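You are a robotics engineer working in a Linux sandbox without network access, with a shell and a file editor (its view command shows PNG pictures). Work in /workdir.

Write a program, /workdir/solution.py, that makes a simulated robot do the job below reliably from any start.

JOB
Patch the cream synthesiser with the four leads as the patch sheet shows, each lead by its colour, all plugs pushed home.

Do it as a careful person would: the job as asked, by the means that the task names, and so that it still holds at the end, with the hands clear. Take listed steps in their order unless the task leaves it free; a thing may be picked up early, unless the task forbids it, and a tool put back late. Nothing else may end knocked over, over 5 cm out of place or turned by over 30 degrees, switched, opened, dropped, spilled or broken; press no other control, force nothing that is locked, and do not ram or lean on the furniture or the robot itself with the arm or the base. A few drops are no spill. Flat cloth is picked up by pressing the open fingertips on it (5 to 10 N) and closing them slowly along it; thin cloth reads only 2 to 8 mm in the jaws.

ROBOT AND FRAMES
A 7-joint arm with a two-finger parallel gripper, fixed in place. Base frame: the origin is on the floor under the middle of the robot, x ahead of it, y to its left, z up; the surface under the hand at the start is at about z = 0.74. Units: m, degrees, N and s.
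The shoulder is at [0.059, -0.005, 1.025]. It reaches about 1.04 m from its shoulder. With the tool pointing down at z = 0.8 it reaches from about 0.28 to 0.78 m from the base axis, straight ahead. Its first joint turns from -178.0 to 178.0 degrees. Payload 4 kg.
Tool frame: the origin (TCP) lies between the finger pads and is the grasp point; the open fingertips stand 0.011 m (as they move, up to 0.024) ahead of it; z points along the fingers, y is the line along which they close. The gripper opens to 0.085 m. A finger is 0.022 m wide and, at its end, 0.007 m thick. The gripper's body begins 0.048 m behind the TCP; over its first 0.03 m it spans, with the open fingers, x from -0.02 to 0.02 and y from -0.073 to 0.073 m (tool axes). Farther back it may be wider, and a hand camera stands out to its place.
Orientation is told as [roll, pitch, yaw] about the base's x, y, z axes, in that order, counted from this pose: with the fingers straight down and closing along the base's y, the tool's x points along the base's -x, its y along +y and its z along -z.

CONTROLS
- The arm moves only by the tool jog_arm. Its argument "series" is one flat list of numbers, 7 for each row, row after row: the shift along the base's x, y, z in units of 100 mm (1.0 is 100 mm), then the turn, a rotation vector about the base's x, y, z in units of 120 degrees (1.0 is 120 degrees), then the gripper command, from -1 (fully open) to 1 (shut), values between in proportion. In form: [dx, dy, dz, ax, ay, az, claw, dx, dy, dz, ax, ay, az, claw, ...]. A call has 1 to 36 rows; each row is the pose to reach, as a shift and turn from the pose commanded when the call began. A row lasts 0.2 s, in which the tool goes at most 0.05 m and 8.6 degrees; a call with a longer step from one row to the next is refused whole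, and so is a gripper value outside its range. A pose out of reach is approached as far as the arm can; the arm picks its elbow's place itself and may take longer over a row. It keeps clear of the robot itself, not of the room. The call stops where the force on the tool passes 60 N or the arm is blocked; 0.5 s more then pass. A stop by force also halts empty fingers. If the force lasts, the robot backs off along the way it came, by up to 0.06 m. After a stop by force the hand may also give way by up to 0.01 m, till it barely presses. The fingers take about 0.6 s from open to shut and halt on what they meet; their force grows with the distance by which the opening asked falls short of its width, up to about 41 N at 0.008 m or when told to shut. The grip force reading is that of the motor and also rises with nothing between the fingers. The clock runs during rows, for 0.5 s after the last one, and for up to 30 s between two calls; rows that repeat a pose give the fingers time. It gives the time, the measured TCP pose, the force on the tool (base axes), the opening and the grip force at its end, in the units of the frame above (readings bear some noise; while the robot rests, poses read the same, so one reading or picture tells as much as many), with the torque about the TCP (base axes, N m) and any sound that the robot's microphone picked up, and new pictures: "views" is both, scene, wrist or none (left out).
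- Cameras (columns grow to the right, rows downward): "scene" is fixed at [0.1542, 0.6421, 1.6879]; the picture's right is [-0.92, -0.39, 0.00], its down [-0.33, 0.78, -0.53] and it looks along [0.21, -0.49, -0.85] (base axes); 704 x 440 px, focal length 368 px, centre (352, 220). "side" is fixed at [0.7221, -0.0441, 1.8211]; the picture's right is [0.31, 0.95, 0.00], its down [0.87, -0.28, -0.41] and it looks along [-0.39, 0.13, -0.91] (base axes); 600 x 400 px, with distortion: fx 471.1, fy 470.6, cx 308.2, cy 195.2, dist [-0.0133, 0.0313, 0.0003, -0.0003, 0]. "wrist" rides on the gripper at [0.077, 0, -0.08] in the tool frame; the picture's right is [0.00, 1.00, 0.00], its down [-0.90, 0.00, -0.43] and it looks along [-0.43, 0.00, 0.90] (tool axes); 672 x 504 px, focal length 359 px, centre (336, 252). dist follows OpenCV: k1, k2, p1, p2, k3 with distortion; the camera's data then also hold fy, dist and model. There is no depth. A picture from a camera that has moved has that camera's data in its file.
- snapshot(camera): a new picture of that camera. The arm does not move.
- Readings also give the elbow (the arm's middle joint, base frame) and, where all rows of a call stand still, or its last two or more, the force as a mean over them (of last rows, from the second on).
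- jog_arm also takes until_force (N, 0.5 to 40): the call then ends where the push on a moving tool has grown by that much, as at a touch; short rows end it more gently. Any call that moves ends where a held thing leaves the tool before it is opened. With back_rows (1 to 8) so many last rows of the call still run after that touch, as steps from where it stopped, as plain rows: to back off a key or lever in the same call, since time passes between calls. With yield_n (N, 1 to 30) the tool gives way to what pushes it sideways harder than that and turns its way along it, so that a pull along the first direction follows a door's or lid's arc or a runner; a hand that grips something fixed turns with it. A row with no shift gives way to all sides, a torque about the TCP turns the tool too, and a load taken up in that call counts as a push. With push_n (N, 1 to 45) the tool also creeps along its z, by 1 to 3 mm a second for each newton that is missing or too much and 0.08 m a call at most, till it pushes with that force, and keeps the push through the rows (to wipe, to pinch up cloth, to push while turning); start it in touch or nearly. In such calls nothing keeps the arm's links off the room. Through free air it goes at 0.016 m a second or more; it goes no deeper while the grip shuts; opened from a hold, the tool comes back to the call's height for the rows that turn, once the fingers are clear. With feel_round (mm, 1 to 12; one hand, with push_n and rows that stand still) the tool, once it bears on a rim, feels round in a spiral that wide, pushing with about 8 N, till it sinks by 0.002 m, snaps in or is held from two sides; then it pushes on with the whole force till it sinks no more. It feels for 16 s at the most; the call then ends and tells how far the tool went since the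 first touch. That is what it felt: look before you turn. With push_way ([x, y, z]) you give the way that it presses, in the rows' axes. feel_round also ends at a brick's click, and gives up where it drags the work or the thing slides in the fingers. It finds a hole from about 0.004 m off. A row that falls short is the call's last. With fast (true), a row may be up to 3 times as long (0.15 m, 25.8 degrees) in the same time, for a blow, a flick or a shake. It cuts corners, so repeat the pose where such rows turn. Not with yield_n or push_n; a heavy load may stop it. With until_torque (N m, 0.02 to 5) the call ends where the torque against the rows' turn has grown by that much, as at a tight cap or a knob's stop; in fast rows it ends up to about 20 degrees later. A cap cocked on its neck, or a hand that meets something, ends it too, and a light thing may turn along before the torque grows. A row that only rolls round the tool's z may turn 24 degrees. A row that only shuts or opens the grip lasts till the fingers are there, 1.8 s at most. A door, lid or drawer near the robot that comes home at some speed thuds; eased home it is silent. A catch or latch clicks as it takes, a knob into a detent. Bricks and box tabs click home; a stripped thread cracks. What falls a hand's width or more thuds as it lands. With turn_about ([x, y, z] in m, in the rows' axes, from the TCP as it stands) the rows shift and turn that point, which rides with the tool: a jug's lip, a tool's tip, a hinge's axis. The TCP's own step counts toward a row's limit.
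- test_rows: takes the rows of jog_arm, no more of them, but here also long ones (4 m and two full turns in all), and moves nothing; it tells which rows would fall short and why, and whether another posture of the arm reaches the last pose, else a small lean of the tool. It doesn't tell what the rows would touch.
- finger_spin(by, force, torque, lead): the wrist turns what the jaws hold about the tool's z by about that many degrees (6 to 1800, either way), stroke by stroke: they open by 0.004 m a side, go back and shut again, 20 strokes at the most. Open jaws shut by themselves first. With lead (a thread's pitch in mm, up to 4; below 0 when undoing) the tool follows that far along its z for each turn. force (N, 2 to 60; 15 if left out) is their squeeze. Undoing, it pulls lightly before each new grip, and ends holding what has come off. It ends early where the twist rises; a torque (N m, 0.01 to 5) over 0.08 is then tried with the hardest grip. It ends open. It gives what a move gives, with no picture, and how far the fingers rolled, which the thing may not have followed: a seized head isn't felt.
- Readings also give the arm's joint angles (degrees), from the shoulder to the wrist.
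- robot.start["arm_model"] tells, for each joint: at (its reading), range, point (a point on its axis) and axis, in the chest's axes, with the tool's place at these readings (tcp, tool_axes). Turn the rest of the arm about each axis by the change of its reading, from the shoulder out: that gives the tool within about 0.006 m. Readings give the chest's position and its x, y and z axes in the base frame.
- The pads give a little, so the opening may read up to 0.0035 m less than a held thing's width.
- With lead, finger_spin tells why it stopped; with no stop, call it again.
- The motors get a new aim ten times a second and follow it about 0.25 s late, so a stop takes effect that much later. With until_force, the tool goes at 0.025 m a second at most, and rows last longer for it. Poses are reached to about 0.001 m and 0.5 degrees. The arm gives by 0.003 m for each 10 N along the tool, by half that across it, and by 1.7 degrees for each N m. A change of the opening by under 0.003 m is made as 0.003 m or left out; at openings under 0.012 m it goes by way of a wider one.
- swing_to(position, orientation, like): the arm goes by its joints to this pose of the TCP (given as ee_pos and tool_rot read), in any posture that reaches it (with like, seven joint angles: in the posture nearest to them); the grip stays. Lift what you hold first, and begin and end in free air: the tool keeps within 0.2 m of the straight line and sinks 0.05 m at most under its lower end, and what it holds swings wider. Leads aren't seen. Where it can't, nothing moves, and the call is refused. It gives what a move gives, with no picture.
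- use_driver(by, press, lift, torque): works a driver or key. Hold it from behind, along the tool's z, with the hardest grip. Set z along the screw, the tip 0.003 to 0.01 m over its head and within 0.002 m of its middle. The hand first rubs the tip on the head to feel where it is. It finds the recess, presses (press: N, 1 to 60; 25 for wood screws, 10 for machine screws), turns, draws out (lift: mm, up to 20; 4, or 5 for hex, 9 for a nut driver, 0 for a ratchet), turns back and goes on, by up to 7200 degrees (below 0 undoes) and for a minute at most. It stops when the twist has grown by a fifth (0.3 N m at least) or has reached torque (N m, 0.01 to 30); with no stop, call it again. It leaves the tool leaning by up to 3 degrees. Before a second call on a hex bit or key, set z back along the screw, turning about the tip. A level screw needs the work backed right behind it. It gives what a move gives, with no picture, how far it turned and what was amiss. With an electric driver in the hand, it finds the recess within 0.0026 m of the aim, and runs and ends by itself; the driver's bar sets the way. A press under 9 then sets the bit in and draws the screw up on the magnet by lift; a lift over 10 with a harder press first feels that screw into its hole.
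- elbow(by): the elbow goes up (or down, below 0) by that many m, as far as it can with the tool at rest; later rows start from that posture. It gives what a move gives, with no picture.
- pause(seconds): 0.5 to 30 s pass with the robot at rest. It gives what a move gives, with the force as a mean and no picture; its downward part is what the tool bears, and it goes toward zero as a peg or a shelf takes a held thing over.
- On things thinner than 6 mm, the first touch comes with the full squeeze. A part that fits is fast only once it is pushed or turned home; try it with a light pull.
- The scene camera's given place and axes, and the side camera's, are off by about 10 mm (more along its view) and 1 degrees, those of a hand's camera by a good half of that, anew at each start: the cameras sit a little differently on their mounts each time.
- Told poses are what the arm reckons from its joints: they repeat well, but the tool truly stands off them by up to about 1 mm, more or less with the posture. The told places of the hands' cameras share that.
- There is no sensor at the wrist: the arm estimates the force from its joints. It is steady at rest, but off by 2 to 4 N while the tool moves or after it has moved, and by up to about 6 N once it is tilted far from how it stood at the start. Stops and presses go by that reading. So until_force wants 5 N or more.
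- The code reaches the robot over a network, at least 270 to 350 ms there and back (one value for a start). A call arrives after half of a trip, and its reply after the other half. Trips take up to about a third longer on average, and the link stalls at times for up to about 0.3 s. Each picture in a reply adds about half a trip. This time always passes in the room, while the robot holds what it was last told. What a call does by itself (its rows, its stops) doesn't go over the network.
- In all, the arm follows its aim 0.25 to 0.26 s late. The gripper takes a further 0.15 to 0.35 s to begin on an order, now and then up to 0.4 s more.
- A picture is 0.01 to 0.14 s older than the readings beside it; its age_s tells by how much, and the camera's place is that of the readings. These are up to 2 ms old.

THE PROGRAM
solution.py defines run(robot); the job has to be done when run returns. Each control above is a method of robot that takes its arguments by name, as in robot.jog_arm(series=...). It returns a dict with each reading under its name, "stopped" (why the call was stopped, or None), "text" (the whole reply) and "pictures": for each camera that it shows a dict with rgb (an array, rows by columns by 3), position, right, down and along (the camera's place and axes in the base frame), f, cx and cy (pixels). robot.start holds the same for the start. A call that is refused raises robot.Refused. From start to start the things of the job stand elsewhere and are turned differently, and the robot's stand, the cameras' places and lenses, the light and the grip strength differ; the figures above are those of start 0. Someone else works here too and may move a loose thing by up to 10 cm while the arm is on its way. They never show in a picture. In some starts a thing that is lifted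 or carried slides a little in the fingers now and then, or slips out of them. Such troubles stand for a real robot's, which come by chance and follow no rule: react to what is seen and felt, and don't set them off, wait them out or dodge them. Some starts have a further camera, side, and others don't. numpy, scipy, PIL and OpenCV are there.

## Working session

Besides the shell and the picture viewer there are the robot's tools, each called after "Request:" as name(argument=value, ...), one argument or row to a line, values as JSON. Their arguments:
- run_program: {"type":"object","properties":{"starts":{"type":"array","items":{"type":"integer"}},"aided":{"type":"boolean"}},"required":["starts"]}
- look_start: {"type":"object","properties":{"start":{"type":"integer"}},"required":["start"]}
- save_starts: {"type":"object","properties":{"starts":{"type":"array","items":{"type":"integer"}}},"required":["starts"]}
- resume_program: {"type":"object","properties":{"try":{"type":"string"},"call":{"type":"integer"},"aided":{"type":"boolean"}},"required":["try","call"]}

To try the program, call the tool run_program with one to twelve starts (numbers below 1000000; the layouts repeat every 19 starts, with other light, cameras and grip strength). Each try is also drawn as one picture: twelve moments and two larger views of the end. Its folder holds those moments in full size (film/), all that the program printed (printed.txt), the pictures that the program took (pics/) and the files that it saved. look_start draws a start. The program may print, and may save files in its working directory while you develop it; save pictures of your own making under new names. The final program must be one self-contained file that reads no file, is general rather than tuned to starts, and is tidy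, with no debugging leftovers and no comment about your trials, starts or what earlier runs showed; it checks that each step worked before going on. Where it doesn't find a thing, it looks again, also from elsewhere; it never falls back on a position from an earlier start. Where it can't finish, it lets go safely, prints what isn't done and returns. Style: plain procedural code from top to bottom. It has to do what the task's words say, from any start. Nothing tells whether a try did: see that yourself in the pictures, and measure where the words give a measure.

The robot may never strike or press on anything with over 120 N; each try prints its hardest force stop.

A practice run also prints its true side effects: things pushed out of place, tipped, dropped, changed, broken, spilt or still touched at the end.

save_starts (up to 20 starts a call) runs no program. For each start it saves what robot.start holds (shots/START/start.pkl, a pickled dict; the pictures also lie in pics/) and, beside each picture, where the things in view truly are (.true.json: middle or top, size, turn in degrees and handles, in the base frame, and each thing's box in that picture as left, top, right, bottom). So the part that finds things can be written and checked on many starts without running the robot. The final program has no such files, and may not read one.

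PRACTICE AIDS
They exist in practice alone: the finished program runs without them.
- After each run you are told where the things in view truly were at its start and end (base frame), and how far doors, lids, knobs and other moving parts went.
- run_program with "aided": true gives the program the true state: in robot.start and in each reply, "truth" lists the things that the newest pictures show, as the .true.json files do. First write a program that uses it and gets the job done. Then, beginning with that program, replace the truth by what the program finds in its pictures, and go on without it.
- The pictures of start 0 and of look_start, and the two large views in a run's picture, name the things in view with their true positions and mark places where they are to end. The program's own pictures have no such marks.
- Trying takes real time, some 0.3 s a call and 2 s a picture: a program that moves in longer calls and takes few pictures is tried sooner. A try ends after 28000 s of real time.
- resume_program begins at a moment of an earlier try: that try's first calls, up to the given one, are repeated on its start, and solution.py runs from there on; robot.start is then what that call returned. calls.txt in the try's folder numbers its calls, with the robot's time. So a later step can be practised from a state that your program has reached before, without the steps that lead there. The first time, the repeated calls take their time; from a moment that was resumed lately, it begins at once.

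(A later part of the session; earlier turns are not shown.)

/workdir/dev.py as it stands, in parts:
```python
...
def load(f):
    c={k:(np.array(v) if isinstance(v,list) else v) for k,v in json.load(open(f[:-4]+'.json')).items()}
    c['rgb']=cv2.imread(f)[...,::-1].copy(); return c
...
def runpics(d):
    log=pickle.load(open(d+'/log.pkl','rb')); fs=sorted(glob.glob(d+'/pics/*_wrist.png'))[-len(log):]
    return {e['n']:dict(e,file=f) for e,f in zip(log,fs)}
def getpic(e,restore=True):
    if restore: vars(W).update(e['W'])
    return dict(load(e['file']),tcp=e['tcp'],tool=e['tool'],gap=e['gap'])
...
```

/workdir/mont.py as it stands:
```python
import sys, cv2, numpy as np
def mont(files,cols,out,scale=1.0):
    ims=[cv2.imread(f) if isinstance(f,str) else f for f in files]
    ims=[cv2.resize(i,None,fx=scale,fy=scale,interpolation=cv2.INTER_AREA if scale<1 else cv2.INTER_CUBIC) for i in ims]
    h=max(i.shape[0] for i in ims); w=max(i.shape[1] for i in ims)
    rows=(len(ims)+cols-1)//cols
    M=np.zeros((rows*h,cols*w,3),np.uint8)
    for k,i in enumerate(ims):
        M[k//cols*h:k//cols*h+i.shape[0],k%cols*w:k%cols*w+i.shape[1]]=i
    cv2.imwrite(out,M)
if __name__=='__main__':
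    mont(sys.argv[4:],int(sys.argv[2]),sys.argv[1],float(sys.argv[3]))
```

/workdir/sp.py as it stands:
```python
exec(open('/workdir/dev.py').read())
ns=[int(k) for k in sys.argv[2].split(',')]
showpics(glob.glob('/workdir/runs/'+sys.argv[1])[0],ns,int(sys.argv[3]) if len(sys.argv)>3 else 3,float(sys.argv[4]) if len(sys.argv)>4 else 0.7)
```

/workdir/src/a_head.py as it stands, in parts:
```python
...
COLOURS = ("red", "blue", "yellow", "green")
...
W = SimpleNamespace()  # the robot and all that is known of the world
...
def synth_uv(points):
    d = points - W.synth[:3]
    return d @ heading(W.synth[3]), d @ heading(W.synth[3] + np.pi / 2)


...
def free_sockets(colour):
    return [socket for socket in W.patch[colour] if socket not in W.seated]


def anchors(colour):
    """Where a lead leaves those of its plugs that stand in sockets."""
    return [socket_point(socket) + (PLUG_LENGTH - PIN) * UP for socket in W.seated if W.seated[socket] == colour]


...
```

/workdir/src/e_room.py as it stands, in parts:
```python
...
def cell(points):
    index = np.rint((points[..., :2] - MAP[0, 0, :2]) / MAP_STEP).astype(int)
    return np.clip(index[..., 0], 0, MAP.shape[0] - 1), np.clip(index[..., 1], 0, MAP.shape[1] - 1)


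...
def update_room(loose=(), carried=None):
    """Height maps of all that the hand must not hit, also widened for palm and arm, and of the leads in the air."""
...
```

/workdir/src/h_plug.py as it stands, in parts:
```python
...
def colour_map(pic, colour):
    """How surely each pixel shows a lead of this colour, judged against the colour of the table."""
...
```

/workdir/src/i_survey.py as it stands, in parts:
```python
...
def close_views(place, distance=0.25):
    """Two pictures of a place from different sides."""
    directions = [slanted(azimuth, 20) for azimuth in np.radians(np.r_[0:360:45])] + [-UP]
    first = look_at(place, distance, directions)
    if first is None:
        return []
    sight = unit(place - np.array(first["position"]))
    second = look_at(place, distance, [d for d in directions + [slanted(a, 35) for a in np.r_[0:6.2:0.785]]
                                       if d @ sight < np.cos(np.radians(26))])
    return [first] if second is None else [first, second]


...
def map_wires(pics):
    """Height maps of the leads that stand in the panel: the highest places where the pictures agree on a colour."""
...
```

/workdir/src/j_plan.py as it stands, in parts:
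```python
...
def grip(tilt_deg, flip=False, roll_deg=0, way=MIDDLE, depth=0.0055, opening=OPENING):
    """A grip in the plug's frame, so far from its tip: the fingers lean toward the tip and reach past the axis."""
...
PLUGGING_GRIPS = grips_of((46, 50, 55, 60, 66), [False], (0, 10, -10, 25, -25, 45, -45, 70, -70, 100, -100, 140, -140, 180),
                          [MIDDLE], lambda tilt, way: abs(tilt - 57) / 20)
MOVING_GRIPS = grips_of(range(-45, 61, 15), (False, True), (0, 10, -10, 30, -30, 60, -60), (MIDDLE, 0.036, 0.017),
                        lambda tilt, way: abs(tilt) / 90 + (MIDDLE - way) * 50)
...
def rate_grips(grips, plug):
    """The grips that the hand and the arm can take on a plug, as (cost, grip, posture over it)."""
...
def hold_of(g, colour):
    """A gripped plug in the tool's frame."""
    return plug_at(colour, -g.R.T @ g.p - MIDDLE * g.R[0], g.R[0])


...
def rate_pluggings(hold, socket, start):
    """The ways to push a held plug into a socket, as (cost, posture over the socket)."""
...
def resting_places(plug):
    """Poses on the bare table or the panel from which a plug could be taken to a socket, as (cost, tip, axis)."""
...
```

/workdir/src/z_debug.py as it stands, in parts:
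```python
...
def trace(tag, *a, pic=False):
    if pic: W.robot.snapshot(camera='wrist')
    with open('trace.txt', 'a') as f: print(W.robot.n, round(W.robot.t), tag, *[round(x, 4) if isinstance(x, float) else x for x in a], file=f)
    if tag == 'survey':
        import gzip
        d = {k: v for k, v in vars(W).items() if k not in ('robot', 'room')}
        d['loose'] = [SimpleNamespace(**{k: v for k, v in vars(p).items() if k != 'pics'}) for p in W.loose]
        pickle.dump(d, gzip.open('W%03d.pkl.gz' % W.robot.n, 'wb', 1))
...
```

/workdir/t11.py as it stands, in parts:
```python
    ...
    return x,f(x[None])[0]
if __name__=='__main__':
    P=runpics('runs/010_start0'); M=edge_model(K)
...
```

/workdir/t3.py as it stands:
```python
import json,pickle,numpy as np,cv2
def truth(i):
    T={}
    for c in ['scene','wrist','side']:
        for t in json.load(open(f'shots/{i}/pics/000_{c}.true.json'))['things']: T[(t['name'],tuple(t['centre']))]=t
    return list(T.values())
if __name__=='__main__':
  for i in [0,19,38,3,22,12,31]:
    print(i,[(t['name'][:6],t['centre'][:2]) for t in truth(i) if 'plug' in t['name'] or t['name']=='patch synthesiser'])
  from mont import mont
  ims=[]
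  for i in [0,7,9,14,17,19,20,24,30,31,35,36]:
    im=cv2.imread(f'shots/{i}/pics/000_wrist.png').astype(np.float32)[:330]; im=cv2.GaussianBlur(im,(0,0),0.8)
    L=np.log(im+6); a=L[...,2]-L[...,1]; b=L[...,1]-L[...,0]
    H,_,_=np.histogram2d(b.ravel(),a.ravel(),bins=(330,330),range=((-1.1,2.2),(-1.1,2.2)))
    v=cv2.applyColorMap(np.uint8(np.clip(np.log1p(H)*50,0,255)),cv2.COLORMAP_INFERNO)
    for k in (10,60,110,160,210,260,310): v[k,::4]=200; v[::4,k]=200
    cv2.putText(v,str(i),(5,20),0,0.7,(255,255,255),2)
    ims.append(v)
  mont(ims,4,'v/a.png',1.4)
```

```bash
cd /workdir; cat > tr.sh <<'E'
sed -e 's/np.float64//g; s/array//g; s/  */ /g; s/\[ /[/g; s/ \]/]/g; s/(\[/[/g; s/\])/]/g; s/((\([-0-9.]*\)), \([-0-9]*\)),*/\1:\2/g; s/(\([-0-9.]*\))/\1/g' runs/$1/trace.txt | grep -Ev "${2:-zzzz}" | cut -c1-${3:-170}
E
X='hold|holes|offset|again|aim|entered|gripped|lifted|carried True|survey|TEXT None|known|refit|stops so far|swept'; sh tr.sh 016_start0 "$X" 130; sh tr.sh 016_start5 "$X|wires" 100 | head -60
```

```text
27 62 plan 1.9693 (55, False, -10, 0.046) 0.024 (3, 0) [-16. 59. 13. 81. 8. 92. -148.]
47 101 pushed True [11.8:13 8.3:12 5.7:12 2.1:12] [0.0003 -0.0002 -0.0298] [-2.8 -0.5 13.3]
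57 125 wires 3 [0, 0.072, 0, 0]
61 133 plan 5.3919 (-15, False, -10, 0.046) 0.024 None [-58. 22. -6. 137. -38. 28. -83.]
83 176 wires 3 [0, 0.072, 0, 0]
88 186 plan 1.1963 (55, False, -10, 0.046) 0.024 (1, 1) [-15. 45. 10. 107. 35. 62. -136.]
108 227 pushed True [11.8:14 6.6:11 3.5:11 1.8:12] [-0. -0. -0.0292] [-1.4 -3.1 23.4]
118 250 wires 3 [0, 0.072, 0, 0]
122 258 plan 1.4355 (55, False, 0, 0.046) 0.024 (3, 2) [-12. 59. 22. 80. 7. 88. -150.]
141 300 pushed True [8.4:10 5.2:10 2.8:11] [0.0001 -0.0003 -0.0293] [-2.3 -2.1 18.7]
151 324 wires 3 [0, 0.076, 0.18, 0]
156 333 plan 1.45 (50, False, -10, 0.046) 0.024 (2, 0) [-4. 42. 10. 111. 35. 57. -133.]
177 373 pushed True [11.4:14 7.0:12 4.3:11 1.6:11] [0.0001 0.0006 -0.0297] [-3.9 -2.4 23.6]
187 396 wires 3 [0, 0.076, 0.224, 0]
191 404 plan 3.3378 (0, True, 0, 0.046) 0.024 None [52. 41. -6. 91. 6. 47. -37.]
211 446 wires 3 [0, 0.072, 0.224, 0]
216 455 plan 1.2316 (55, False, 0, 0.046) 0.024 (0, 0) [24. 72. -12. 48. -29. 97. 134.]
236 494 pushed True [8.1:6 5.4:6 2.5:7] [0.0001 0.0002 -0.0291] [-1.5 -0.1 14.5]
246 520 wires 3 [0.12, 0.072, 0.22, 0]
251 529 plan 0.9148 (55, False, 25, 0.046) 0.024 (1, 0) [50. 43. -12. 93. 42. 54. 74.]
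260 553 wires 3 [0.088, 0.072, 0.22, 0]
265 562 plan 2.5112 (0, False, 0, 0.046) 0.024 None [43. 42. 1. 88. -1. 50. 85.]
286 612 wires 3 [0.232, 0.068, 0.22, 0]
291 620 plan 1.9504 (46, False, 0, 0.046) 0.024 (1, 0) [13. 53. -14. 88. -38. 60. 131.]
314 664 pushed True [11.0:14 6.3:11 3.5:10 1.0:11] [-0.0004 0.0009 -0.03] [-2.9 -3.6 21.6]
324 687 wires 3 [0.104, 0.072, 0.22, 0]
328 694 plan 1.9872 (55, False, 0, 0.046) 0.024 (2, 1) [-22. 62. 15. 72. 17. 91. -148.]
355 750 pushed True [12.2:18 7.5:16 5.0:17 2.2:17] [0.0005 -0.0009 -0.0292] [-1.3 0.4 23.4]
365 774 wires 3 [0.108, 0.076, 0.108, 0.084]
377 797 plan 1.5517 (46, False, 0, 0.046) 0.024 (1, 2) [-14. 19. 8. 126. 3. 32. -58.]
399 834 pushed True [8.2:7 5.5:10 5.0:15 4.6:21 1.0:20] [0.0003 -0.0014 -0.03] [-2.4 0.4 29.8]
409 860 wires 3 [0.104, 0.072, 0.18, 0.08]
419 883 inspect 5 [((0, 0), 0.0, 0.7095), ((0, 1), 0.0, 0.2358), ((0, 2), -0.002, 0.2196), ((1, 0), -0.0005, 0.6796), ((1, 1), -0.
27 61 plan 2.4332 (46, False, 0, 0.046) 0.024 (3, 0) [11. 64. 37. 70. -24. 102. -161.]
47 103 pushed True [11.9:15 8.7:14 5.5:14 2.0:14] [-0.0004 0.0013 -0.0295] [-1.9 0. 17.1]
59 130 plan 1.8852 (46, False, 0, 0.046) 0.024 (1, 1) [22. 50. 16. 94. 18. 72. -147.]
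83 180 pushed True [12.3:14 11.6:17 7.3:16 4.2:15 1.4:16] [-0.0003 0.0006 -0.0299] [-2.1 -0.6 20.7]
95 207 plan 0.8924 (55, False, -10, 0.046) 0.024 (3, 2) [12. 34. 7. 101. 3. 59. -124.]
115 248 pushed True [11.6:17 7.5:16 5.1:15 2.2:16] [0.0001 0.0003 -0.0296] [1. -0.6 20.3]
127 273 plan 3.2241 (0, False, 0, 0.046) 0.024 None [-7. 37. -3. 101. -13. 43. -79.]
150 322 plan 1.7771 (50, False, -10, 0.046) 0.024 (2, 0) [26. 48. 4. 92. 45. 58. -116.]
159 339 GIVEUP 0.014
174 374 plan 2.8847 (50, False, -25, 0.046) 0.02 (2, 0) [30. 59. 7. 71. 32. 81. -102.]
185 402 plan 2.4761 (50, False, -25, 0.046) 0.024 (2, 0) [29. 58. 7. 71. 32. 81. -101.]
196 431 plan 2.8795 (50, False, -25, 0.046) 0.02 (2, 0) [30. 58. 7. 71. 32. 81. -102.]
208 461 plan 3.1499 (0, True, 0, 0.046) 0.024 None [64. 54. -3. 61. 3. 65. -47.]
231 508 plan 1.6098 (46, False, 0, 0.046) 0.024 (0, 0) [50. 74. -9. 32. -27. 97. 123.]
251 547 pushed True [8.5:6 5.0:7 2.4:6] [0. 0. -0.0297] [-1.2 -4. 11.9]
264 578 plan 3.0219 (-15, False, 0, 0.046) 0.024 None [72. 43. 3. 88. 18. 51. 77.]
289 623 plan 2.1041 (46, False, 0, 0.046) 0.024 (1, 0) [38. 56. -14. 78. -38. 60. 122.]
310 665 pushed True [7.9:4 5.0:5 1.4:5] [-0.0003 -0. -0.0297] [-0.8 -0.4 14.]
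322 693 plan 1.9438 (60, False, 0, 0.046) 0.024 (2, 1) [3. 63. 18. 78. 18. 90. -149.]
347 740 pushed True [11.8:15 10.9:20 5.7:13 3.0:15 0.1:15] [-0.0002 0.0014 -0.031] [-2.9 -0.5 21.9]
365 776 plan 1.4656 (50, False, -25, 0.046) 0.024 (1, 2) [10. 33. 5. 106. 1. 63. -107.]
379 797 GIVEUP 0.0137
398 838 plan 1.2345 (55, False, -25, 0.046) 0.024 (1, 2) [13. 35. 5. 104. 4. 65. -113.]
407 856 GIVEUP 0.0137
429 900 plan 1.2393 (55, False, -25, 0.046) 0.024 (1, 2) [12. 35. 5. 104. 4. 65. -114.]
438 917 GIVEUP 0.0137
460 962 plan 1.2432 (55, False, -25, 0.046) 0.024 (1, 2) [12. 35. 5. 104. 3. 66. -115.]
469 978 GIVEUP 0.0137
491 1024 plan 1.1602 (55, False, -45, 0.046) 0.024 (1, 2) [8. 43. 3. 93. 1. 79. -97.]
500 1040 GIVEUP 0.014
515 1076 plan 2.7625 (55, False, -25, 0.046) 0.02 (2, 0) [31. 61. 8. 70. 34. 83. -105.]
526 1104 plan 2.7613 (55, False, -25, 0.046) 0.02 (2, 0) [31. 61. 8. 70. 34. 83. -105.]
537 1133 plan 2.7849 (55, False, -25, 0.046) 0.02 (2, 0) [31. 61. 8. 70. 34. 83. -105.]
548 1162 plan 2.785 (55, False, -25, 0.046) 0.02 (2, 0) [31. 61. 8. 70. 34. 83. -105.]
559 1191 plan 2.7838 (55, False, -25, 0.046) 0.02 (2, 0) [31. 61. 8. 70. 34. 83. -105.]
570 1221 plan 2.7863 (55, False, -25, 0.046) 0.02 (2, 0) [31. 61. 8. 70. 34. 83. -105.]
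588 1258 plan 1.1824 (55, False, -45, 0.046) 0.024 (1, 2) [7. 44. 3. 93. -0. 79. -100.]
597 1275 GIVEUP 0.014
619 1319 plan 1.3919 (55, False, -45, 0.046) 0.024 (1, 2) [5. 43. 3. 94. -3. 78. -101.]
646 1368 pushed True [13.1:17 12.4:20 8.7:19 6.1:20 1.4:17] [0.0003 0.0007 -0.0299] [-3.2 -0.6 20.2]
664 1416 inspect 4 [((0, 0), -0.001, 0.6759), ((0, 1), -0.002, 0.3194), ((0, 2), -0.0015, 0.3271), (
```

```bash
cd /workdir; sh tr.sh 016_start0 'zzz' 110 | grep -E "^(25[1-9]|260|32[89]|3[3-5][0-9]) |stops" | grep -Ev "holes|offset|hold" | head -24; echo; sh tr.sh 016_start5 zzz 120 | grep -E "^(15[0-9]|17[4-9]|18[0-4]|36[5-9]|37[0-9]|39[89]|40[0-7]) "; sh tr.sh 016_start5 | grep wires | tr '\n' ' ' | cut -c1-900
```

```text
stops so far: 1, the hardest at 60 N
stops so far: 1, the hardest at 60 N
stops so far: 1, the hardest at 60 N
stops so far: 1, the hardest at 60 N
251 529 survey red [([0.4428, 0.3535, 0.7526], [-0.22, -0.02, -0.98], 0.7)] [0, 0, 0, 0]
251 529 plan 0.9148 (55, False, 25, 0.046) 0.024 (1, 0) [50. 43. -12. 93. 42. 54. 74.]
254 537 again 0.2564 0.5254 [0.0002 -0.0007 -0.0011]
260 553 refit [4, 5, 7] 0.0003 [0.0006 0.0002 0. 0.0006]
260 553 wires 3 [0.088, 0.072, 0.22, 0]
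stops so far: 1, the hardest at 60 N
328 694 survey green [([0.3174, -0.3103, 0.7472], [-1. , -0.07, -0.03], 0.75), ([0.3211, -0.3502, 0.7468], [-1
328 694 plan 1.9872 (55, False, 0, 0.046) 0.024 (2, 1) [-22. 62. 15. 72. 17. 91. -148.]
331 705 again 0.9037 0.7604 [-0.0004 0.0004 -0.0004]
334 710 gripped 0.0141 [-0.5 -3.3 1.5]
346 735 aim [0.0001 -0.0002 0.0293] 0.8045
348 737 aim [0.0007 0.0002 0.0166] 0.822
350 742 entered [-0.0004 -0.0005 -0.0112] [-0.1 -0.2 0.7]
354 748 TEXT None : snap
stops so far: 1, the hardest at 60 N
355 750 pushed True [12.2:18 7.5:16 5.0:17 2.2:17] [0.0005 -0.0009 -0.0292] [-1.3 0.4 23.4]
stops so far: 1, the hardest at 60 N

150 322 survey yellow [([0.5756, -0.0106, 0.7512], [0.36, -0.92, -0.17], 0.82)] [0, 0, 0, 0]
150 322 plan 1.7771 (50, False, -10, 0.046) 0.024 (2, 0) [26. 48. 4. 92. 45. 58. -116.]
153 332 again 0.9186 0.8324 [0. 0.0001 -0.0004]
156 338 gripped 0.014 [-0.2 -0.5 1.3]
158 339 hold 0.8683 [0.0274 -0.0002 0.0621] 48.8556
159 339 GIVEUP 0.014
174 374 survey yellow [([0.5609, 0.0241, 0.7499], [0.23, -0.96, -0.14], 0.86)] [0, 0, 0, 0]
174 374 plan 2.8847 (50, False, -25, 0.046) 0.02 (2, 0) [30. 59. 7. 71. 32. 81. -102.]
177 386 again 0.3679 0.7409 [-0. -0.0001 -0.]
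181 395 refit [8, 9] 0.0004 [0.0005 0.0006 0. 0.001]
181 395 wires 2 [0, 0.208, 0.236, 0]
365 776 survey green [([0.3728, 0.0134, 0.7704], [-0.38, -0.7 , -0.6], 0.79)] [0, 0, 0, 0]
365 776 plan 1.4656 (50, False, -25, 0.046) 0.024 (1, 2) [10. 33. 5. 106. 1. 63. -107.]
373 790 again 0.8561 0.7836 [-0.0002 -0. -0.0002]
376 796 gripped 0.0137 [0.7 0.2 1.9]
378 797 hold 0.8214 [0.0305 -0.0007 0.0616] 50.0663
379 797 GIVEUP 0.0137
398 838 survey green [([0.3711, 0.015 , 0.77], [-0.42, -0.69, -0.59], 0.8)] [0, 0, 0, 0]
398 838 plan 1.2345 (55, False, -25, 0.046) 0.024 (1, 2) [13. 35. 5. 104. 4. 65. -113.]
401 848 again 0.8701 0.8104 [0. -0.0001 -0.0002]
404 854 gripped 0.0137 [0.8 0.3 0.8]
406 856 hold 0.8102 [0.0262 0.0002 0.0633] 55.8347
407 856 GIVEUP 0.0137
55 122 wires 2 [0, 0.08, 0, 0] 91 200 wires 2 [0, 0.2, 0, 0] 123 265 wires 2 [0, 0.204, 0.208, 0] 146 314 wires 2 [0, 0.16, 0.24, 0] 170 366 wires 2 [0, 0.208, 0.236, 0] 181 395 wires 2 [0, 0.208, 0.236, 0] 192 423 wires 2 [0, 0.208, 0.236, 0] 203 451 wires 2 [0, 0.208, 0.236, 0] 226 499 wires 2 [0, 0.2, 0.196, 0] 259 568 wires 2 [0.24, 0.176, 0.212, 0] 284 614 wires 2 [0.24, 0.172, 0.216, 0] 318 686 wires 2 [0.156, 0.196, 0.192, 0] 355 759 wires 2 [0.116, 0.124, 0.228, 0.18] 390 826 wires 2 [0.16, 0.2, 0.236, 0.2] 418 885 wires 2 [0.164, 0.2, 0.236, 0.2] 449 946 wires 2 [0.16, 0.2, 0.236, 0.2] 480 1008 wires 2 [0.16, 0.2, 0.236, 0.2] 511 1068 wires 2 [0.16, 0.2, 0.236, 0.2] 522 1097 wires 2 [0.16, 0.2, 0.236, 0.2] 533 1126 wires 2 [0.164, 0.2, 0.236, 0.2] 544 1154 wires 2 [0.164, 0.2, 0.236, 0.2] 555 1183 wires 2 [0.16, 0.2, 0.236, 0.2] 566 1213 wires 2 [0.16, 0.2, 0.236, 0.2] 577 1242 
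```

```bash
cd /workdir; X='hold|holes|offset|again|aim|entered|gripped|lifted|carried True|survey|TEXT None|known|refit|stops so far|swept|wires'; sh tr.sh 016_start8 "$X" 90 | head -42;  sh tr.sh 016_start16 "$X" 90 | head -45
```

```text
27 60 plan 3.1472 (0, True, 0, 0.046) 0.024 None [-12. 35. -9. 103. 8. 41. -24.]
45 98 plan 1.4742 (55, False, 0, 0.046) 0.024 (3, 0) [-31. 64. -22. 71. -5. 94. 150.]
65 142 pushed True [8.3:5 5.3:6 2.1:6] [0.0001 -0.0007 -0.0292] [-3.2 0.3 12.8]
77 168 NOPLAN
81 178 plan 1.8668 (50, False, 0, 0.046) 0.024 (3, 2) [5. 63. 25. 69. -1. 97. -152.]
105 226 pushed True [12.9:18 11.8:21 6.4:15 4.0:16 1.4:18] [0.0001 -0.0003 -0.0295] [-3.3 
117 251 plan 2.7439 (0, True, 0, 0.046) 0.024 None [-9. 26. -3. 122. 1. 31. 43.]
147 310 plan 2.4537 (0, True, 0, 0.046) 0.024 None [-15. 30. -10. 116. 7. 34. 46.]
172 363 plan 2.5847 (0, False, 0, 0.046) 0.024 None [-13. 29. 1. 115. -5. 34. -110.]
203 425 plan 2.5434 (0, False, 0, 0.046) 0.024 None [-10. 28. 1. 118. -6. 32. -118.]
233 486 plan 2.5505 (0, True, 0, 0.046) 0.024 None [-19. 30. -10. 114. 8. 36. 58.]
261 544 plan 4.0471 (-15, True, 0, 0.046) 0.024 None [55. 63. -4. 43. 12. 60. -29.]
283 592 plan 3.1058 (0, True, 0, 0.046) 0.024 None [61. 60. -1. 49. 2. 71. -74.]
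305 637 plan 3.0949 (0, True, 0, 0.046) 0.024 None [61. 60. -1. 49. 2. 71. -73.]
327 682 plan 3.1063 (0, True, 0, 0.046) 0.024 None [61. 60. -1. 49. 2. 70. -72.]
349 725 plan 3.0989 (0, True, 0, 0.046) 0.024 None [61. 60. -1. 49. 3. 71. -74.]
371 770 plan 3.1166 (0, True, 0, 0.046) 0.024 None [61. 60. -1. 49. 3. 70. -73.]
393 814 plan 2.9326 (0, True, 0, 0.046) 0.024 None [-20. 37. 1. 100. -2. 43. 26.]
415 860 plan 1.5198 (55, False, 0, 0.046) 0.024 (2, 1) [4. 64. 15. 68. 17. 94. -148.]
438 908 pushed True [12.0:14 8.4:11 4.8:11 2.4:10] [0.0002 0.0005 -0.0294] [0.7 -2.6 18.5]
455 938 plan 2.2218 (55, False, 25, 0.046) 0.024 (1, 2) [31. 30. 36. 118. -45. 20. -27.]
484 992 pushed True [8.9:6 6.6:8 3.3:7] [0.0006 -0.0004 -0.0296] [-1.9 -1.2 11.9]
502 1033 plan 1.6345 (55, False, 0, 0.046) 0.024 (1, 1) [46. 39. 8. 110. -89. -35. 43.]
529 1084 pushed False [11.9:13 11.5:16 10.3:20 8.6:22 5.1:22 2.5:22 -0.8:21 -7.2:16] [0.00
531 1086 TRAPPED
533 1089 sweep [0.9626 0.271 0.] 25
551 1116 pushed False [13.2:15 12.2:19 11.2:22 10.3:26 8.2:27 4.6:25 4.6:30 4.5:35 4.5:40]
553 1117 TRAPPED
555 1120 sweep [-0.8929 0.4503 0.] 19
575 1149 pushed False [12.9:13 12.5:16 11.6:20 10.6:24 7.6:24 7.6:29 7.5:35 7.5:39 7.5:46]
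577 1150 TRAPPED
579 1153 sweep [0.3542 -0.9352 0.] 29
596 1178 pushed False [11.7:10 11.3:14 6.9:12 6.8:16 6.7:21 6.7:26] [0.0006 -0.0019 -0.024
598 1179 TRAPPED
600 1182 sweep [0.3705 0.9288 0.] 31
618 1209 pushed False [12.1:12 11.4:16 10.8:19 6.0:17 6.0:22 6.0:27 5.9:32] [0.0011 -0.001
620 1210 TRAPPED
622 1213 sweep [-0.9006 -0.4347 0.] 13
639 1236 pushed False [11.8:12 11.1:14 6.4:12 5.3:17 5.3:22 5.2:27] [0.0007 -0.0013 -0.025
641 1238 TRAPPED
643 1241 sweep [0.9577 -0.2878 0.] 0
659 1258 MISS
27 61 plan 2.5539 (46, False, -10, 0.046) 0.024 (3, 0) [-0. 56. 22. 83. -11. 91. -152.]
47 102 pushed True [11.5:12 6.8:11 4.6:12 1.6:10] [0.0005 0.0021 -0.0304] [-4.2 0.3 22.4]
62 135 plan 2.6921 (46, False, -10, 0.046) 0.024 (1, 1) [1. 53. 9. 86. 9. 85. -147.]
72 160 TEXT the arm was blocked; the commanded pose is now the measured one 
73 162 TEXT the arm was blocked; the commanded pose is now the measured one 
83 175 MISS
88 181 MISS
93 187 MISS
98 194 MISS
103 200 MISS
116 216 MISS
121 223 MISS
126 230 MISS
131 237 MISS
136 244 MISS
140 246 GIVEUP 0.014
159 300 plan 2.4886 (0, False, 0, 0.046) 0.024 None [-12. 32. -2. 109. -2. 39. -82.]
183 342 REFUSED swing_to it found no way there; nothing moved
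189 355 plan 1.6271 (50, False, 0, 0.046) 0.024 (1, 1) [19. 48. -7. 113. -122. -67. 16.]
209 398 MISS
219 415 pushed True [13.2:13 12.7:17 9.6:15 6.4:16 3.6:15 1.5:20] [0.0009 0.0003 -0.0294] 
235 456 plan 3.5505 (0, True, 0, 0.046) 0.024 None [56. 54. -4. 63. 3. 64. -37.]
257 502 plan 2.6935 (46, False, -10, 0.046) 0.024 (0, 0) [44. 79. -9. 24. -34. 96. 127.]
277 542 pushed True [9.1:4 6.4:6 3.3:6] [-0.0002 0.0013 -0.0293] [-3. 0.5 10.6]
289 572 plan 3.5817 (0, False, 0, 0.046) 0.024 None [51. 51. -7. 70. 7. 60. 101.]
307 611 plan 3.1296 (0, False, 0, 0.046) 0.024 None [61. 48. -6. 75. 11. 58. 77.]
325 647 plan 2.9742 (0, False, 0, 0.046) 0.024 None [58. 51. -5. 68. 5. 61. 59.]
343 683 plan 2.9681 (0, False, 0, 0.046) 0.024 None [58. 51. -5. 68. 5. 61. 58.]
366 731 plan 1.6644 (55, False, 0, 0.046) 0.024 (3, 2) [1. 65. 26. 72. -1. 99. -152.]
386 778 pushed True [11.3:14 6.8:11 3.3:12 1.5:12] [-0.0002 0.0011 -0.0303] [-2. 0.6 19.5]
392 793 REFUSED swing_to it found no way there; nothing moved
411 829 plan 2.596 (15, True, 0, 0.046) 0.024 None [-7. 30. -8. 114. 16. 40. 53.]
430 872 REFUSED swing_to it found no way there; nothing moved
442 894 plan 1.6672 (55, False, -10, 0.046) 0.024 (2, 0) [21. 51. 9. 95. 31. 71. -136.]
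468 945 pushed True [13.1:14 12.3:18 11.7:23 11.3:27 4.5:21 2.0:21] [0.0004 0.0007 -0.03] 
481 974 plan 2.5074 (50, False, 0, 0.046) 0.024 (2, 1) [-7. 66. 16. 59. 11. 99. -148.]
502 1016 pushed True [10.0:10 6.2:10 3.1:8 0.9:11] [-0.0003 0.0008 -0.0302] [-3.1 0.3 23.]
522 1057 plan 2.2577 (55, False, -45, 0.046) 0.024 (1, 2) [32. 67. 11. 38. 12. 100. -54.]
523 1062 NOWAY
525 1065 REFUSED swing_to it found no way there; nothing moved
539 1092 plan 2.9445 (55, False, -45, 0.046) 0.024 (1, 2) [31. 66. 11. 38. 12. 100. -53.]
564 1147 pushed True [12.6:12 11.8:15 8.9:15 6.2:16 2.5:15] [-0.0001 0.0018 -0.0297] [-2.5
576 1179 plan 2.9531 (0, False, 0, 0.046) 0.024 None [60. 57. 2. 56. -0. 68. 74.]
594 1216 plan 3.2332 (0, False, 0, 0.046) 0.024 None [56. 52. -6. 66. 6. 62. 76.]
613 1255 plan 3.2067 (0, False, 0, 0.046) 0.024 None [54. 50. -6. 70. 6. 60. 82.]
```

```bash
cd /workdir; cat > sy.py <<'E'
exec(open('/workdir/dev.py').read())
for d in sorted(glob.glob('runs/'+sys.argv[1])):
    P=runpics(d); last=None; out=[]; ln=0
    for n,e in P.items():
        t=[t for t in e['truth'] or [] if t['name']=='patch synthesiser']
        if t:
            c=np.r_[t[0]['centre'][:2],t[0]['yaw']/300]
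            if last is None or np.linalg.norm(c-last)>0.0025: out.append(f"{ln}-{n}: {t[0]['centre'][:2]} {t[0]['yaw']}"); last=c
            ln=n
    print(d,'; '.join(out))
E
python3 sy.py '016_*'; grep -n "60 N" runs/016_start0/trace.txt | head -2 | cut -c1-200; grep -B3 -m1 "stops so far" runs/016_start0/trace.txt | cut -c1-200; sh tr.sh 016_start16 'TEXT None' 140 | awk '$1>=47 && $1<=84 || $1>=140 && $1<=159'; sed -n '58,74p' runs/016_start16/calls.txt | tr '\n' ';'
```

```text
runs/016_start0 0-13: [0.415, 0.064] -97.0
runs/016_start16 0-13: [0.499, 0.166] -107.0; 70-75: [0.502, 0.256] -106.0
runs/016_start5 0-13: [0.428, 0.244] -96.0
runs/016_start8 0-13: [0.53, 0.231] -93.0; 620-622: [0.528, 0.231] -92.0
43:stops so far: 1, the hardest at 60 N
62:stops so far: 1, the hardest at 60 N
101 214 aim [0.0005 0.0001 0.0159] 0.3636
103 219 entered [ 0.0001 -0.0001 -0.0108] [-1.7 -2.2  7. ]
107 226 TEXT None : snap
stops so far: 1, the hardest at 60 N
47 102 pushed True [11.5:12 6.8:11 4.6:12 1.6:10] [0.0005 0.0021 -0.0304] [-4.2 0.3 22.4]
57 125 refit [11, 9, 7] 0.0003 [-0.0001 0.0003 0. -0.0007]
57 125 wires 3 [0, 0.076, 0, 0]
62 135 survey blue [([0.3704, -0.1052, 0.7473], [-0.9 , -0.43, -0.01], 0.88)] [0, 0, 0, 2]
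62 135 plan 2.6921 (46, False, -10, 0.046) 0.024 (1, 1) [1. 53. 9. 86. 9. 85. -147.]
65 145 again 0.9665 0.8769 [-0.0003 0.0002 -0.]
68 151 gripped 0.0136 [-0.6 0.8 0.4]
70 152 hold 0.8997 [0.0279 0.0002 0.061] 46.4661
72 160 TEXT the arm was blocked; the commanded pose is now the measured one 
73 162 TEXT the arm was blocked; the commanded pose is now the measured one 
75 164 hold 0.5236 [0.0132 0.0008 0.0687] 69.3865
75 164 holes 2 False
75 164 offset [0.0032 -0.0027 0.] 1
75 164 aim [-0.0165 0.0106 0.035] 22.8947
77 167 hold 0.6263 [0.0135 0.0012 0.0689] 68.9324
77 167 holes 1 False
77 167 offset [0.0036 -0.0004 0.] 1
77 167 aim [-0.0035 0.0001 0.0302] 0.6309
79 169 hold 0.5726 [0.0128 0.002 0.0689] 68.8784
79 169 holes 3 False
79 169 offset [0.003 -0.0019 0.] 1
79 169 aim [0.0001 0.0008 0.0153] 0.6496
81 173 entered [-0.0008 0.0007 0.002] [-1.3 1.1 2.1]
82 175 entered [-0.0004 0.0005 0.0019] [-0.3 0.4 1.7]
83 175 MISS
140 246 GIVEUP 0.014
154 289 refit [6, 4, 4] 0.001 [0.0079 0.0056 0. 0.0253]
154 289 refit [11, 10, 6] 0.0004 [0.0026 0.0901 0. 0.0257]
154 289 wires 3 [0, 0.1, 0, 0]
159 300 survey blue [([0.4764, -0.0559, 0.748], [-0.07, -1. , -0.05], 0.78)] [0, 0, 0, 2]
159 300 plan 2.4886 (0, False, 0, 0.046) 0.024 None [-12. 32. -2. 109. -2. 39. -82.]
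58 129.6 s swing_to;59 132.1 s swing_to;60 132.6 s snapshot;61 135.0 s swing_to;62 135.3 s snapshot;63 141.2 s jog_arm;64 145.0 s swing_to;65 145.4 s snapshot;66 147.2 s jog_arm;67 149.2 s jog_arm;68 150.8 s jog_arm;69 152.2 s jog_arm;70 152.6 s snapshot;71 157.1 s swing_to;72 160.2 s swing_to;73 162.0 s swing_to;74 163.8 s swing_to;
```

```bash
cd /workdir; sh tr.sh 016_start0 'TEXT None' 120 | awk '$1>=61 && $1<=84'; sed -n '62,84p' runs/016_start0/calls.txt | tr '\n' ';'; cat > t17.py <<'E'
exec(open('/workdir/dev.py').read())
def wiresets(pat):
    for d in sorted(glob.glob('runs/'+pat)):
        P=runpics(d); ns=sorted(P)
        for l in open(d+'/trace.txt'):
            w=l.split()
            if len(w)>3 and w[2]=='wires':
                k=ns.index(int(w[0])); yield d,[P[n] for n in ns[k-int(w[3])+1:k+1]]
if __name__=='__main__':
  seen=set()
  for d,es in wiresets(sys.argv[1]):
    key=(d,len(es[-1]['W']['seated']))
    if key in seen: continue
    seen.add(key)
    pics=[getpic(e) for e in es]; W.wires={}; map_wires(pics)
    T={t['name'].split()[0]:t.get('top_z',0) for e in es for t in e['truth'] if 'lead' in t['name']}
    print(d[5:],es[-1]['n'],len(pics),' '.join('%s %d/%d'%(c[0],(W.wires[c].max()-0.798)*1000,(T.get(c,0)-0.798)*1000) for c in COLOURS if anchors(c)), [tuple(np.round(p['position'][:2]-W.synth[:2],2).tolist()) for p in pics] if key[1]==1 else '')
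E
python3 t17.py '016_*'
```

```text
61 133 survey blue [([0.3031, -0.1376, 0.747], [-0.98, -0.21, -0.02], 0.74)] [0, 0, 0, 0]
61 133 plan 5.3919 (-15, False, -10, 0.046) 0.024 None [-58. 22. -6. 137. -38. 28. -83.]
64 142 again 0.7404 0.6854 [0.0001 0.0001 -0.0003]
68 149 gripped 0.0137 [0. 1.9 2.9]
70 150 lifted 0.0137
71 153 carried True
83 176 refit [10, 8, 7] 0.0005 [0.0007 0.0001 0. -0.0001]
83 176 wires 3 [0, 0.072, 0, 0]
62 139.4 s jog_arm;63 142.2 s swing_to;64 142.5 s snapshot;65 144.2 s jog_arm;66 146.4 s jog_arm;67 147.6 s jog_arm;68 149.2 s jog_arm;69 150.5 s jog_arm;70 150.8 s snapshot;71 153.1 s swing_to;72 155.9 s jog_arm;73 157.8 s jog_arm;74 158.8 s jog_arm;75 160.4 s jog_arm;76 162.2 s jog_arm;77 165.5 s swing_to;78 168.1 s swing_to;79 168.4 s snapshot;80 172.7 s swing_to;81 173.0 s snapshot;82 176.3 s swing_to;83 176.6 s snapshot;84 180.4 s swing_to;016_start0 57 3 b 71/68 [(0.0, -0.18), (-0.17, -0.04), (0.0, 0.18)]
016_start0 118 3 b 71/67 
016_start0 151 3 b 75/67 y 179/86 
016_start0 187 3 b 75/67 y 223/219 
016_start0 246 3 r 119/73 b 71/67 y 219/219 
016_start0 324 3 r 103/67 b 71/67 y 219/219 
016_start0 365 3 r 107/67 b 75/67 y 107/96 g 83/70 
016_start0 409 3 r 103/67 b 71/67 y 179/72 g 79/70 
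016_start16 57 3 b 76/69 [(0.0, -0.22), (-0.17, -0.04), (0.0, 0.18)]
016_start16 231 2 b 224/59 
016_start16 285 2 r 240/69 b 176/59 Traceback (most recent call last):
  File "/workdir/t17.py", line 11, in <module>
    for d,es in wiresets(sys.argv[1]):
                ~~~~~~~~^^^^^^^^^^^^^
  File "/workdir/t17.py", line 8, in wiresets
    k=ns.index(int(w[0])); yield d,[P[n] for n in ns[k-int(w[3])+1:k+1]]
ValueError: 303 is not in list
```

```bash
cd /workdir; sed -i 's/k=ns.index(int(w\[0\])); yield/k=max(i for i,n in enumerate(ns) if n<=int(w[0])); yield/' t17.py; python3 t17.py '016_start[58]' | head -12; cat > t18.py <<'E'
exec(open('/workdir/t17.py').read().split("if __name__")[0])
ims=[]
for d,es in wiresets('016_start0'):
    if es[-1]['n'] in (151,409):
        pics=[getpic(e) for e in es]; W.wires={}; map_wires(pics)
        for p in pics:
            im=bgr(p); m=colour_map(p,'yellow')>0.25; im[m]=(255,0,255); m=colour_map(p,'red')>0.25; im[m]=(255,255,0); ims.append(im[:340,110:560])
        h=np.max(list(W.wires.values()),0); i,j=cell(W.synth[:3])
        im=cv2.applyColorMap((np.clip((h-0.76)/0.26,0,1)*255).astype(np.uint8),cv2.COLORMAP_JET)[i-113:i+113,j-150:j+150][::-1,::-1]
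        ims.append(cv2.resize(im,(450,340),interpolation=0))
mont(ims,4,'v/a.png',0.85)
E
python3 t18.py
```

```text
016_start5 55 2 b 80/69 [(0.09, -0.2), (-0.17, -0.04)]
016_start5 91 2 b 200/68 
016_start5 123 2 b 204/66 y 208/71 
016_start5 259 2 r 240/70 b 176/66 y 212/71 
016_start5 318 2 r 156/69 b 196/66 y 192/71 
016_start5 355 2 r 116/69 b 124/66 y 228/69 g 180/67 
016_start5 654 2 r 144/69 b 172/66 y 172/68 g 152/80 
016_start8 73 2 b 155/64 [(0.0, -0.18), (-0.17, -0.04)]
016_start8 113 2 b 203/62 y 175/73 
016_start8 446 2 b 71/62 y 203/72 g 151/73 
016_start8 492 2 b 195/80 y 199/71 g 143/72 
016_start8 723 2 b 175/87 y 195/72 g 147/70 
```

View /workdir/v/a.png

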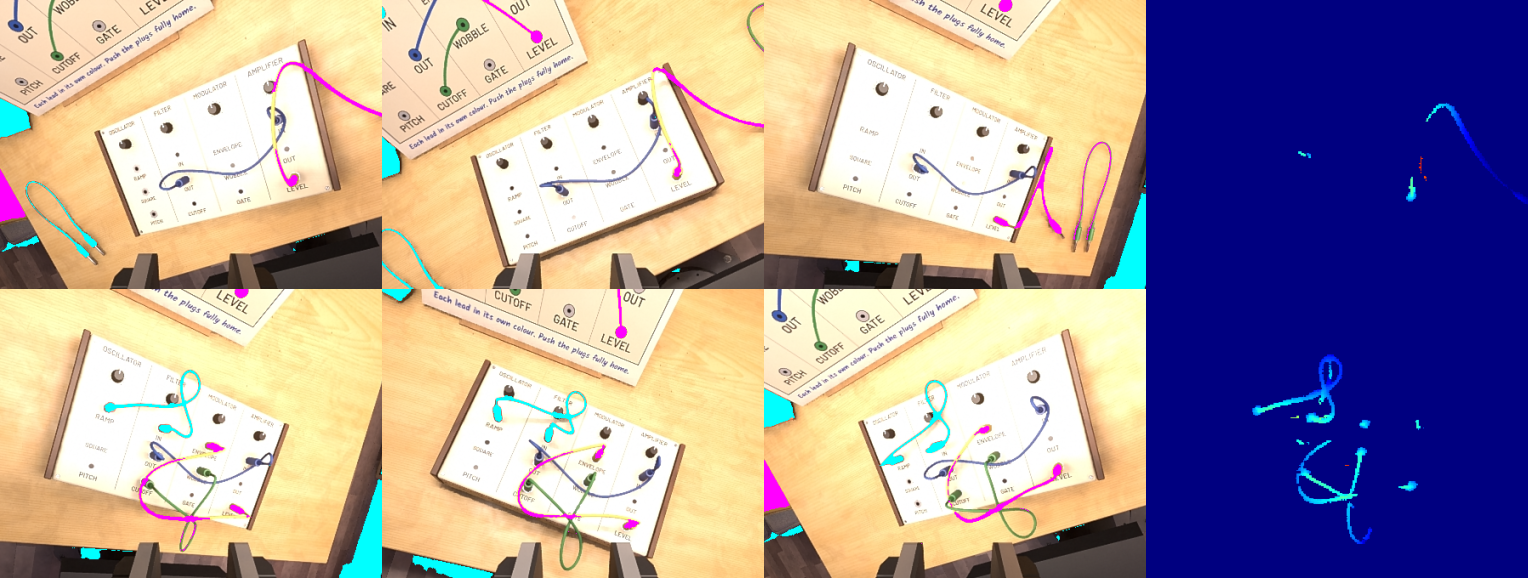

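```bash
cd /workdir; python3 sp.py 016_start8 77,117,502,514,531,537,553,577,620 3 0.7; X='hold|holes|offset|again|aim|entered|gripped|lifted|carried True|survey|TEXT None|known|refit|stops so far|swept|wires'; sh tr.sh 016_start8 "$X" 100 | awk '$1>=659' | head -20; sh tr.sh 016_start8 | grep -E "^(77|117|147|172|283|305|502) .*survey" | cut -c1-150
```

```text
659 1258 MISS
664 1264 MISS
669 1271 MISS
679 1286 pushed False [11.6:11 11.1:16 7.1:14 3.8:13 3.5:18 3.5:22 3.4:27] [-0.0011 -0.0002 -0.0276]
681 1287 TRAPPED
683 1290 sweep [-0.5118 0.8591 0.] 37
694 1306 MISS
699 1313 MISS
704 1319 MISS
715 1336 pushed False [11.6:11 11.0:14 10.4:18 3.9:13 2.8:16 2.7:23 2.7:26 2.6:31] [-0.0018 0.0002 -
727 1365 plan 1.2842 (55, False, -10, 0.046) 0.024 (2, 0) [11. 46. 6. 85. 11. 76. -135.]
749 1411 pushed True [12.2:12 11.4:16 6.6:12 3.6:12 1.0:12] [0.0005 0.0002 -0.03] [-1.3 -0.9 20.3]
761 1434 plan 3.1066 (0, True, 0, 0.046) 0.024 None [61. 60. -1. 49. 2. 71. -73.]
783 1479 plan 3.0994 (0, True, 0, 0.046) 0.024 None [61. 60. -1. 49. 2. 71. -73.]
805 1525 plan 3.1039 (0, True, 0, 0.046) 0.024 None [61. 60. -1. 49. 2. 71. -73.]
827 1571 plan 3.1135 (0, True, 0, 0.046) 0.024 None [61. 60. -1. 49. 2. 71. -73.]
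849 1618 plan 3.0957 (0, True, 0, 0.046) 0.024 None [61. 60. -1. 49. 2. 71. -74.]
871 1662 plan 3.0977 (0, True, 0, 0.046) 0.024 None [61. 60. -1. 49. 2. 71. -73.]
906 1731 pushed True [12.3:11 11.6:13 8.4:12 3.8:12 0.7:12] [0.0001 -0.0018 -0.0308] [-3.9 -2.3 21.8
924 1772 inspect 4 [((0, 0), -0.002, 0.3196), ((0, 1), -0.0015, 0.3001), ((0, 2), -0.002, 0.2851), (
77 168 survey blue [([0.4366, 0.0275, 0.747], [-0.99, 0.15, -0.02], 0.8)] [0, 1, 0, 1]
117 251 survey yellow [([0.4133, -0.0329, 0.7471], [-0.79, -0.62, -0.02], 0.82)] [0, 1, 0, 1]
147 310 survey yellow [([0.4454, -0.0463, 0.7471], [-0.71, -0.7 , -0.02], 0.84)] [0, 1, 0, 1]
172 363 survey yellow [([0.4471, -0.0744, 0.7478], [-0.61, -0.79, -0.05], 0.78)] [0, 3, 0, 1]
283 592 survey red [([0.388 , 0.5773, 0.7475], [-0.98, 0.2 , -0.02], 0.87), ([0.4267, 0.4605, 0.7468], [-0.96, -0.28, 0.01], 0.68)] [0, 1, 0, 1]
305 637 survey red [([0.3869, 0.5767, 0.7471], [-0.98, 0.2 , -0.02], 0.88), ([0.4263, 0.4598, 0.7427], [-0.96, -0.28, 0.03], 0.68)] [0, 1, 0, 1]
502 1033 survey blue [([0.6294, 0.2179, 0.805], [0.96, -0.25, -0.1], 0.87)] [0, 0, 0, 0]
```

View /workdir/v/a.png

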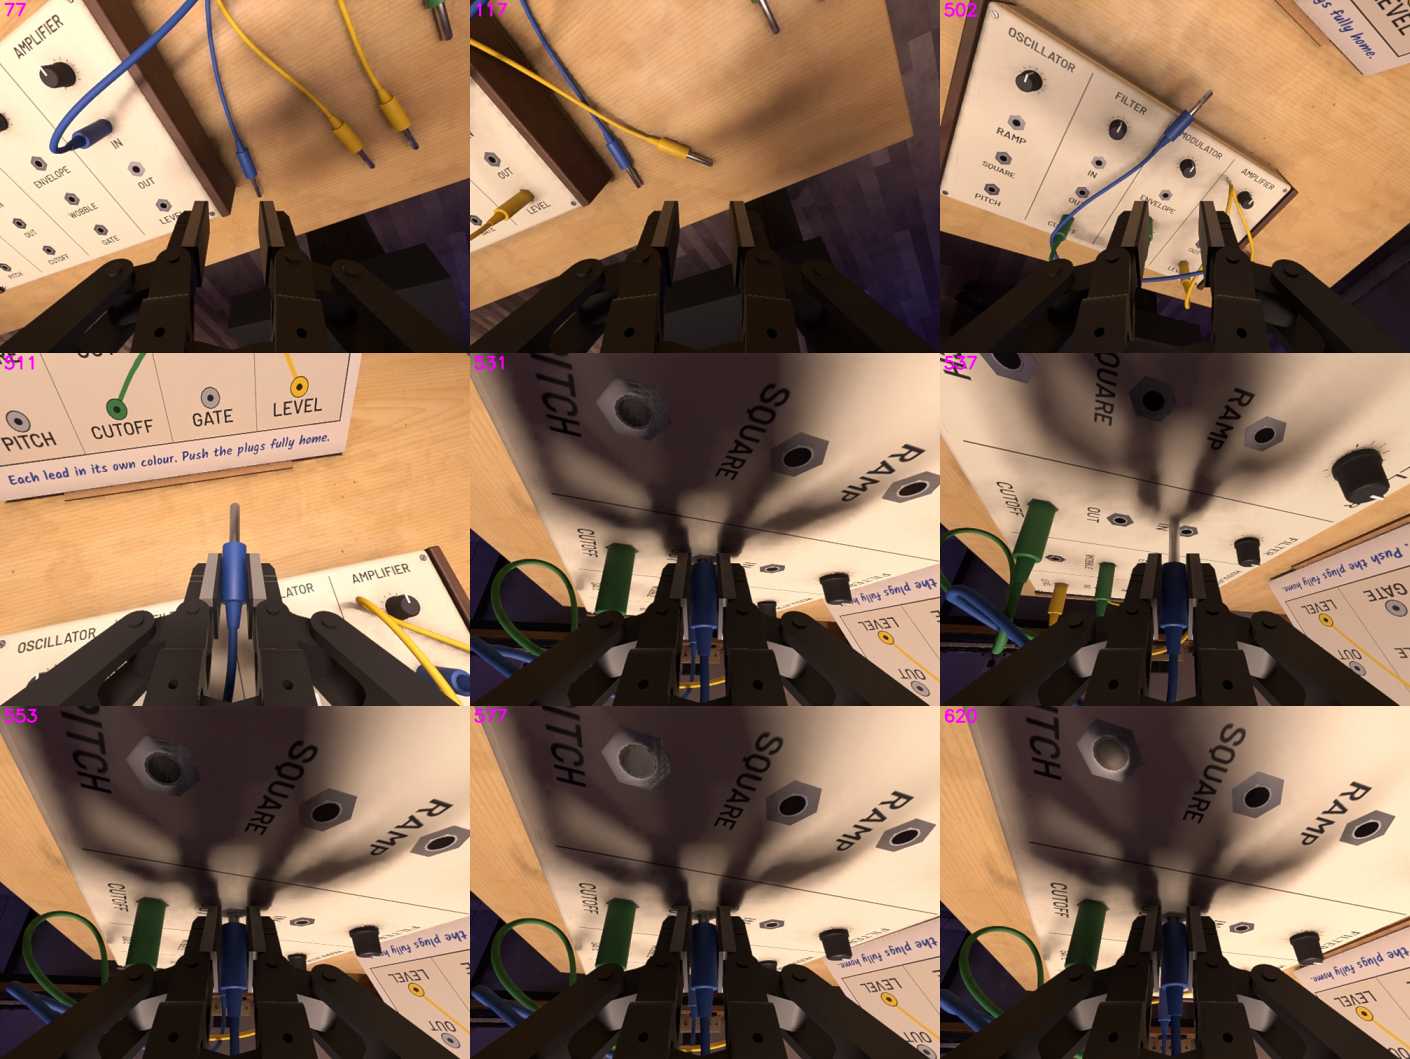

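```bash
cd /workdir; cat >> dev.py <<'E'
def loadW(d,n):
    import gzip
    W.failed_grips=[]; vars(W).update(pickle.load(gzip.open('/workdir/runs/%s/W%03d.pkl.gz'%(d,n))))
def why(d,n,colour):
    loadW(d,n); print('==',d,n,colour,W.synth)
    for plug in [p for p in W.loose if p.colour==colour]:
        update_room([o for o in W.loose if o is not plug],colour)
        g=rate_grips(PLUGGING_GRIPS,plug); m=rate_grips(MOVING_GRIPS,plug); r=resting_places(plug)
        print(np.round(synth_uv(plug.middle),3),plug.axis.round(2),'plugging',[(round(float(c),2),x.kind[0],x.kind[2]) for c,x,_ in g[:3]],'moving',[(round(float(c),2),x.kind) for c,x,_ in m[:2]],'places',len(r))
    for s in free_sockets(colour):
        for t in (46,55):
            o=rate_pluggings(hold_of(grip(t),colour),s,W.q); print(' ',s,t,len(o),[(round(float(c),2),np.degrees(q).round().astype(int).tolist()) for c,q in o[:1]])
E
python3 - <<'E'
exec(open('/workdir/dev.py').read())
why('016_start8',77,'blue'); why('016_start8',305,'red'); why('016_start8',172,'yellow'); why('016_start16',325,'red')
E
```

```text
== 016_start8 77 blue [ 0.53    0.2306  0.7977 -1.6254]
[ 0.208 -0.082] [-0.99  0.15 -0.02] plugging [] moving [] places 150
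  (1, 1) 46 104 [(1.02, [55, 38, -5, 102, 60, 58, 49])]
  (1, 1) 55 122 [(1.06, [47, 51, -5, 65, 32, 87, 46])]
== 016_start8 305 red [ 0.53    0.2306  0.7977 -1.6254]
[-0.338 -0.162] [-0.98  0.2  -0.02] plugging [] moving [(0.32, (0, True, 0, 0.046)), (0.33, (0, True, 0, 0.046))] places 150
[-0.223 -0.116] [-0.96 -0.28  0.03] plugging [] moving [(2.02, (-30, False, 0, 0.036)), (2.07, (-30, True, 0, 0.036))] places 150
  (0, 0) 46 86 [(0.72, [55, 42, -3, 94, 64, 50, 61])]
  (0, 0) 55 96 [(0.84, [53, 52, -2, 65, 38, 74, 66])]
  (1, 0) 46 77 [(0.66, [51, 40, -3, 97, 60, 56, 55])]
  (1, 0) 55 112 [(0.75, [47, 49, -2, 70, 36, 76, 58])]
== 016_start8 172 yellow [ 0.53    0.2306  0.7977 -1.6254]
[ 0.309 -0.066] [-0.61 -0.79 -0.05] plugging [(2.67, 46, 0), (2.68, 46, 0), (2.68, 46, 0)] moving [(0.28, (0, False, 0, 0.046)), (0.29, (0, False, 0, 0.046))] places 150
  (2, 0) 46 67 [(1.06, [46, 40, -3, 99, 55, 60, 50])]
  (2, 0) 55 117 [(1.08, [38, 53, -1, 63, 27, 89, 45])]
== 016_start16 325 red [ 0.5025  0.2567  0.7982 -1.8396]
[-0.219 -0.212] [-0.54  0.84 -0.  ] plugging [] moving [(0.19, (0, False, 0, 0.046)), (0.19, (0, False, 0, 0.046))] places 150
  (1, 0) 46 26 [(2.21, [11, 59, 0, 54, -35, 94, -50])]
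  (1, 0) 55 54 [(1.67, [15, 61, -6, 45, -21, 98, -48])]
```

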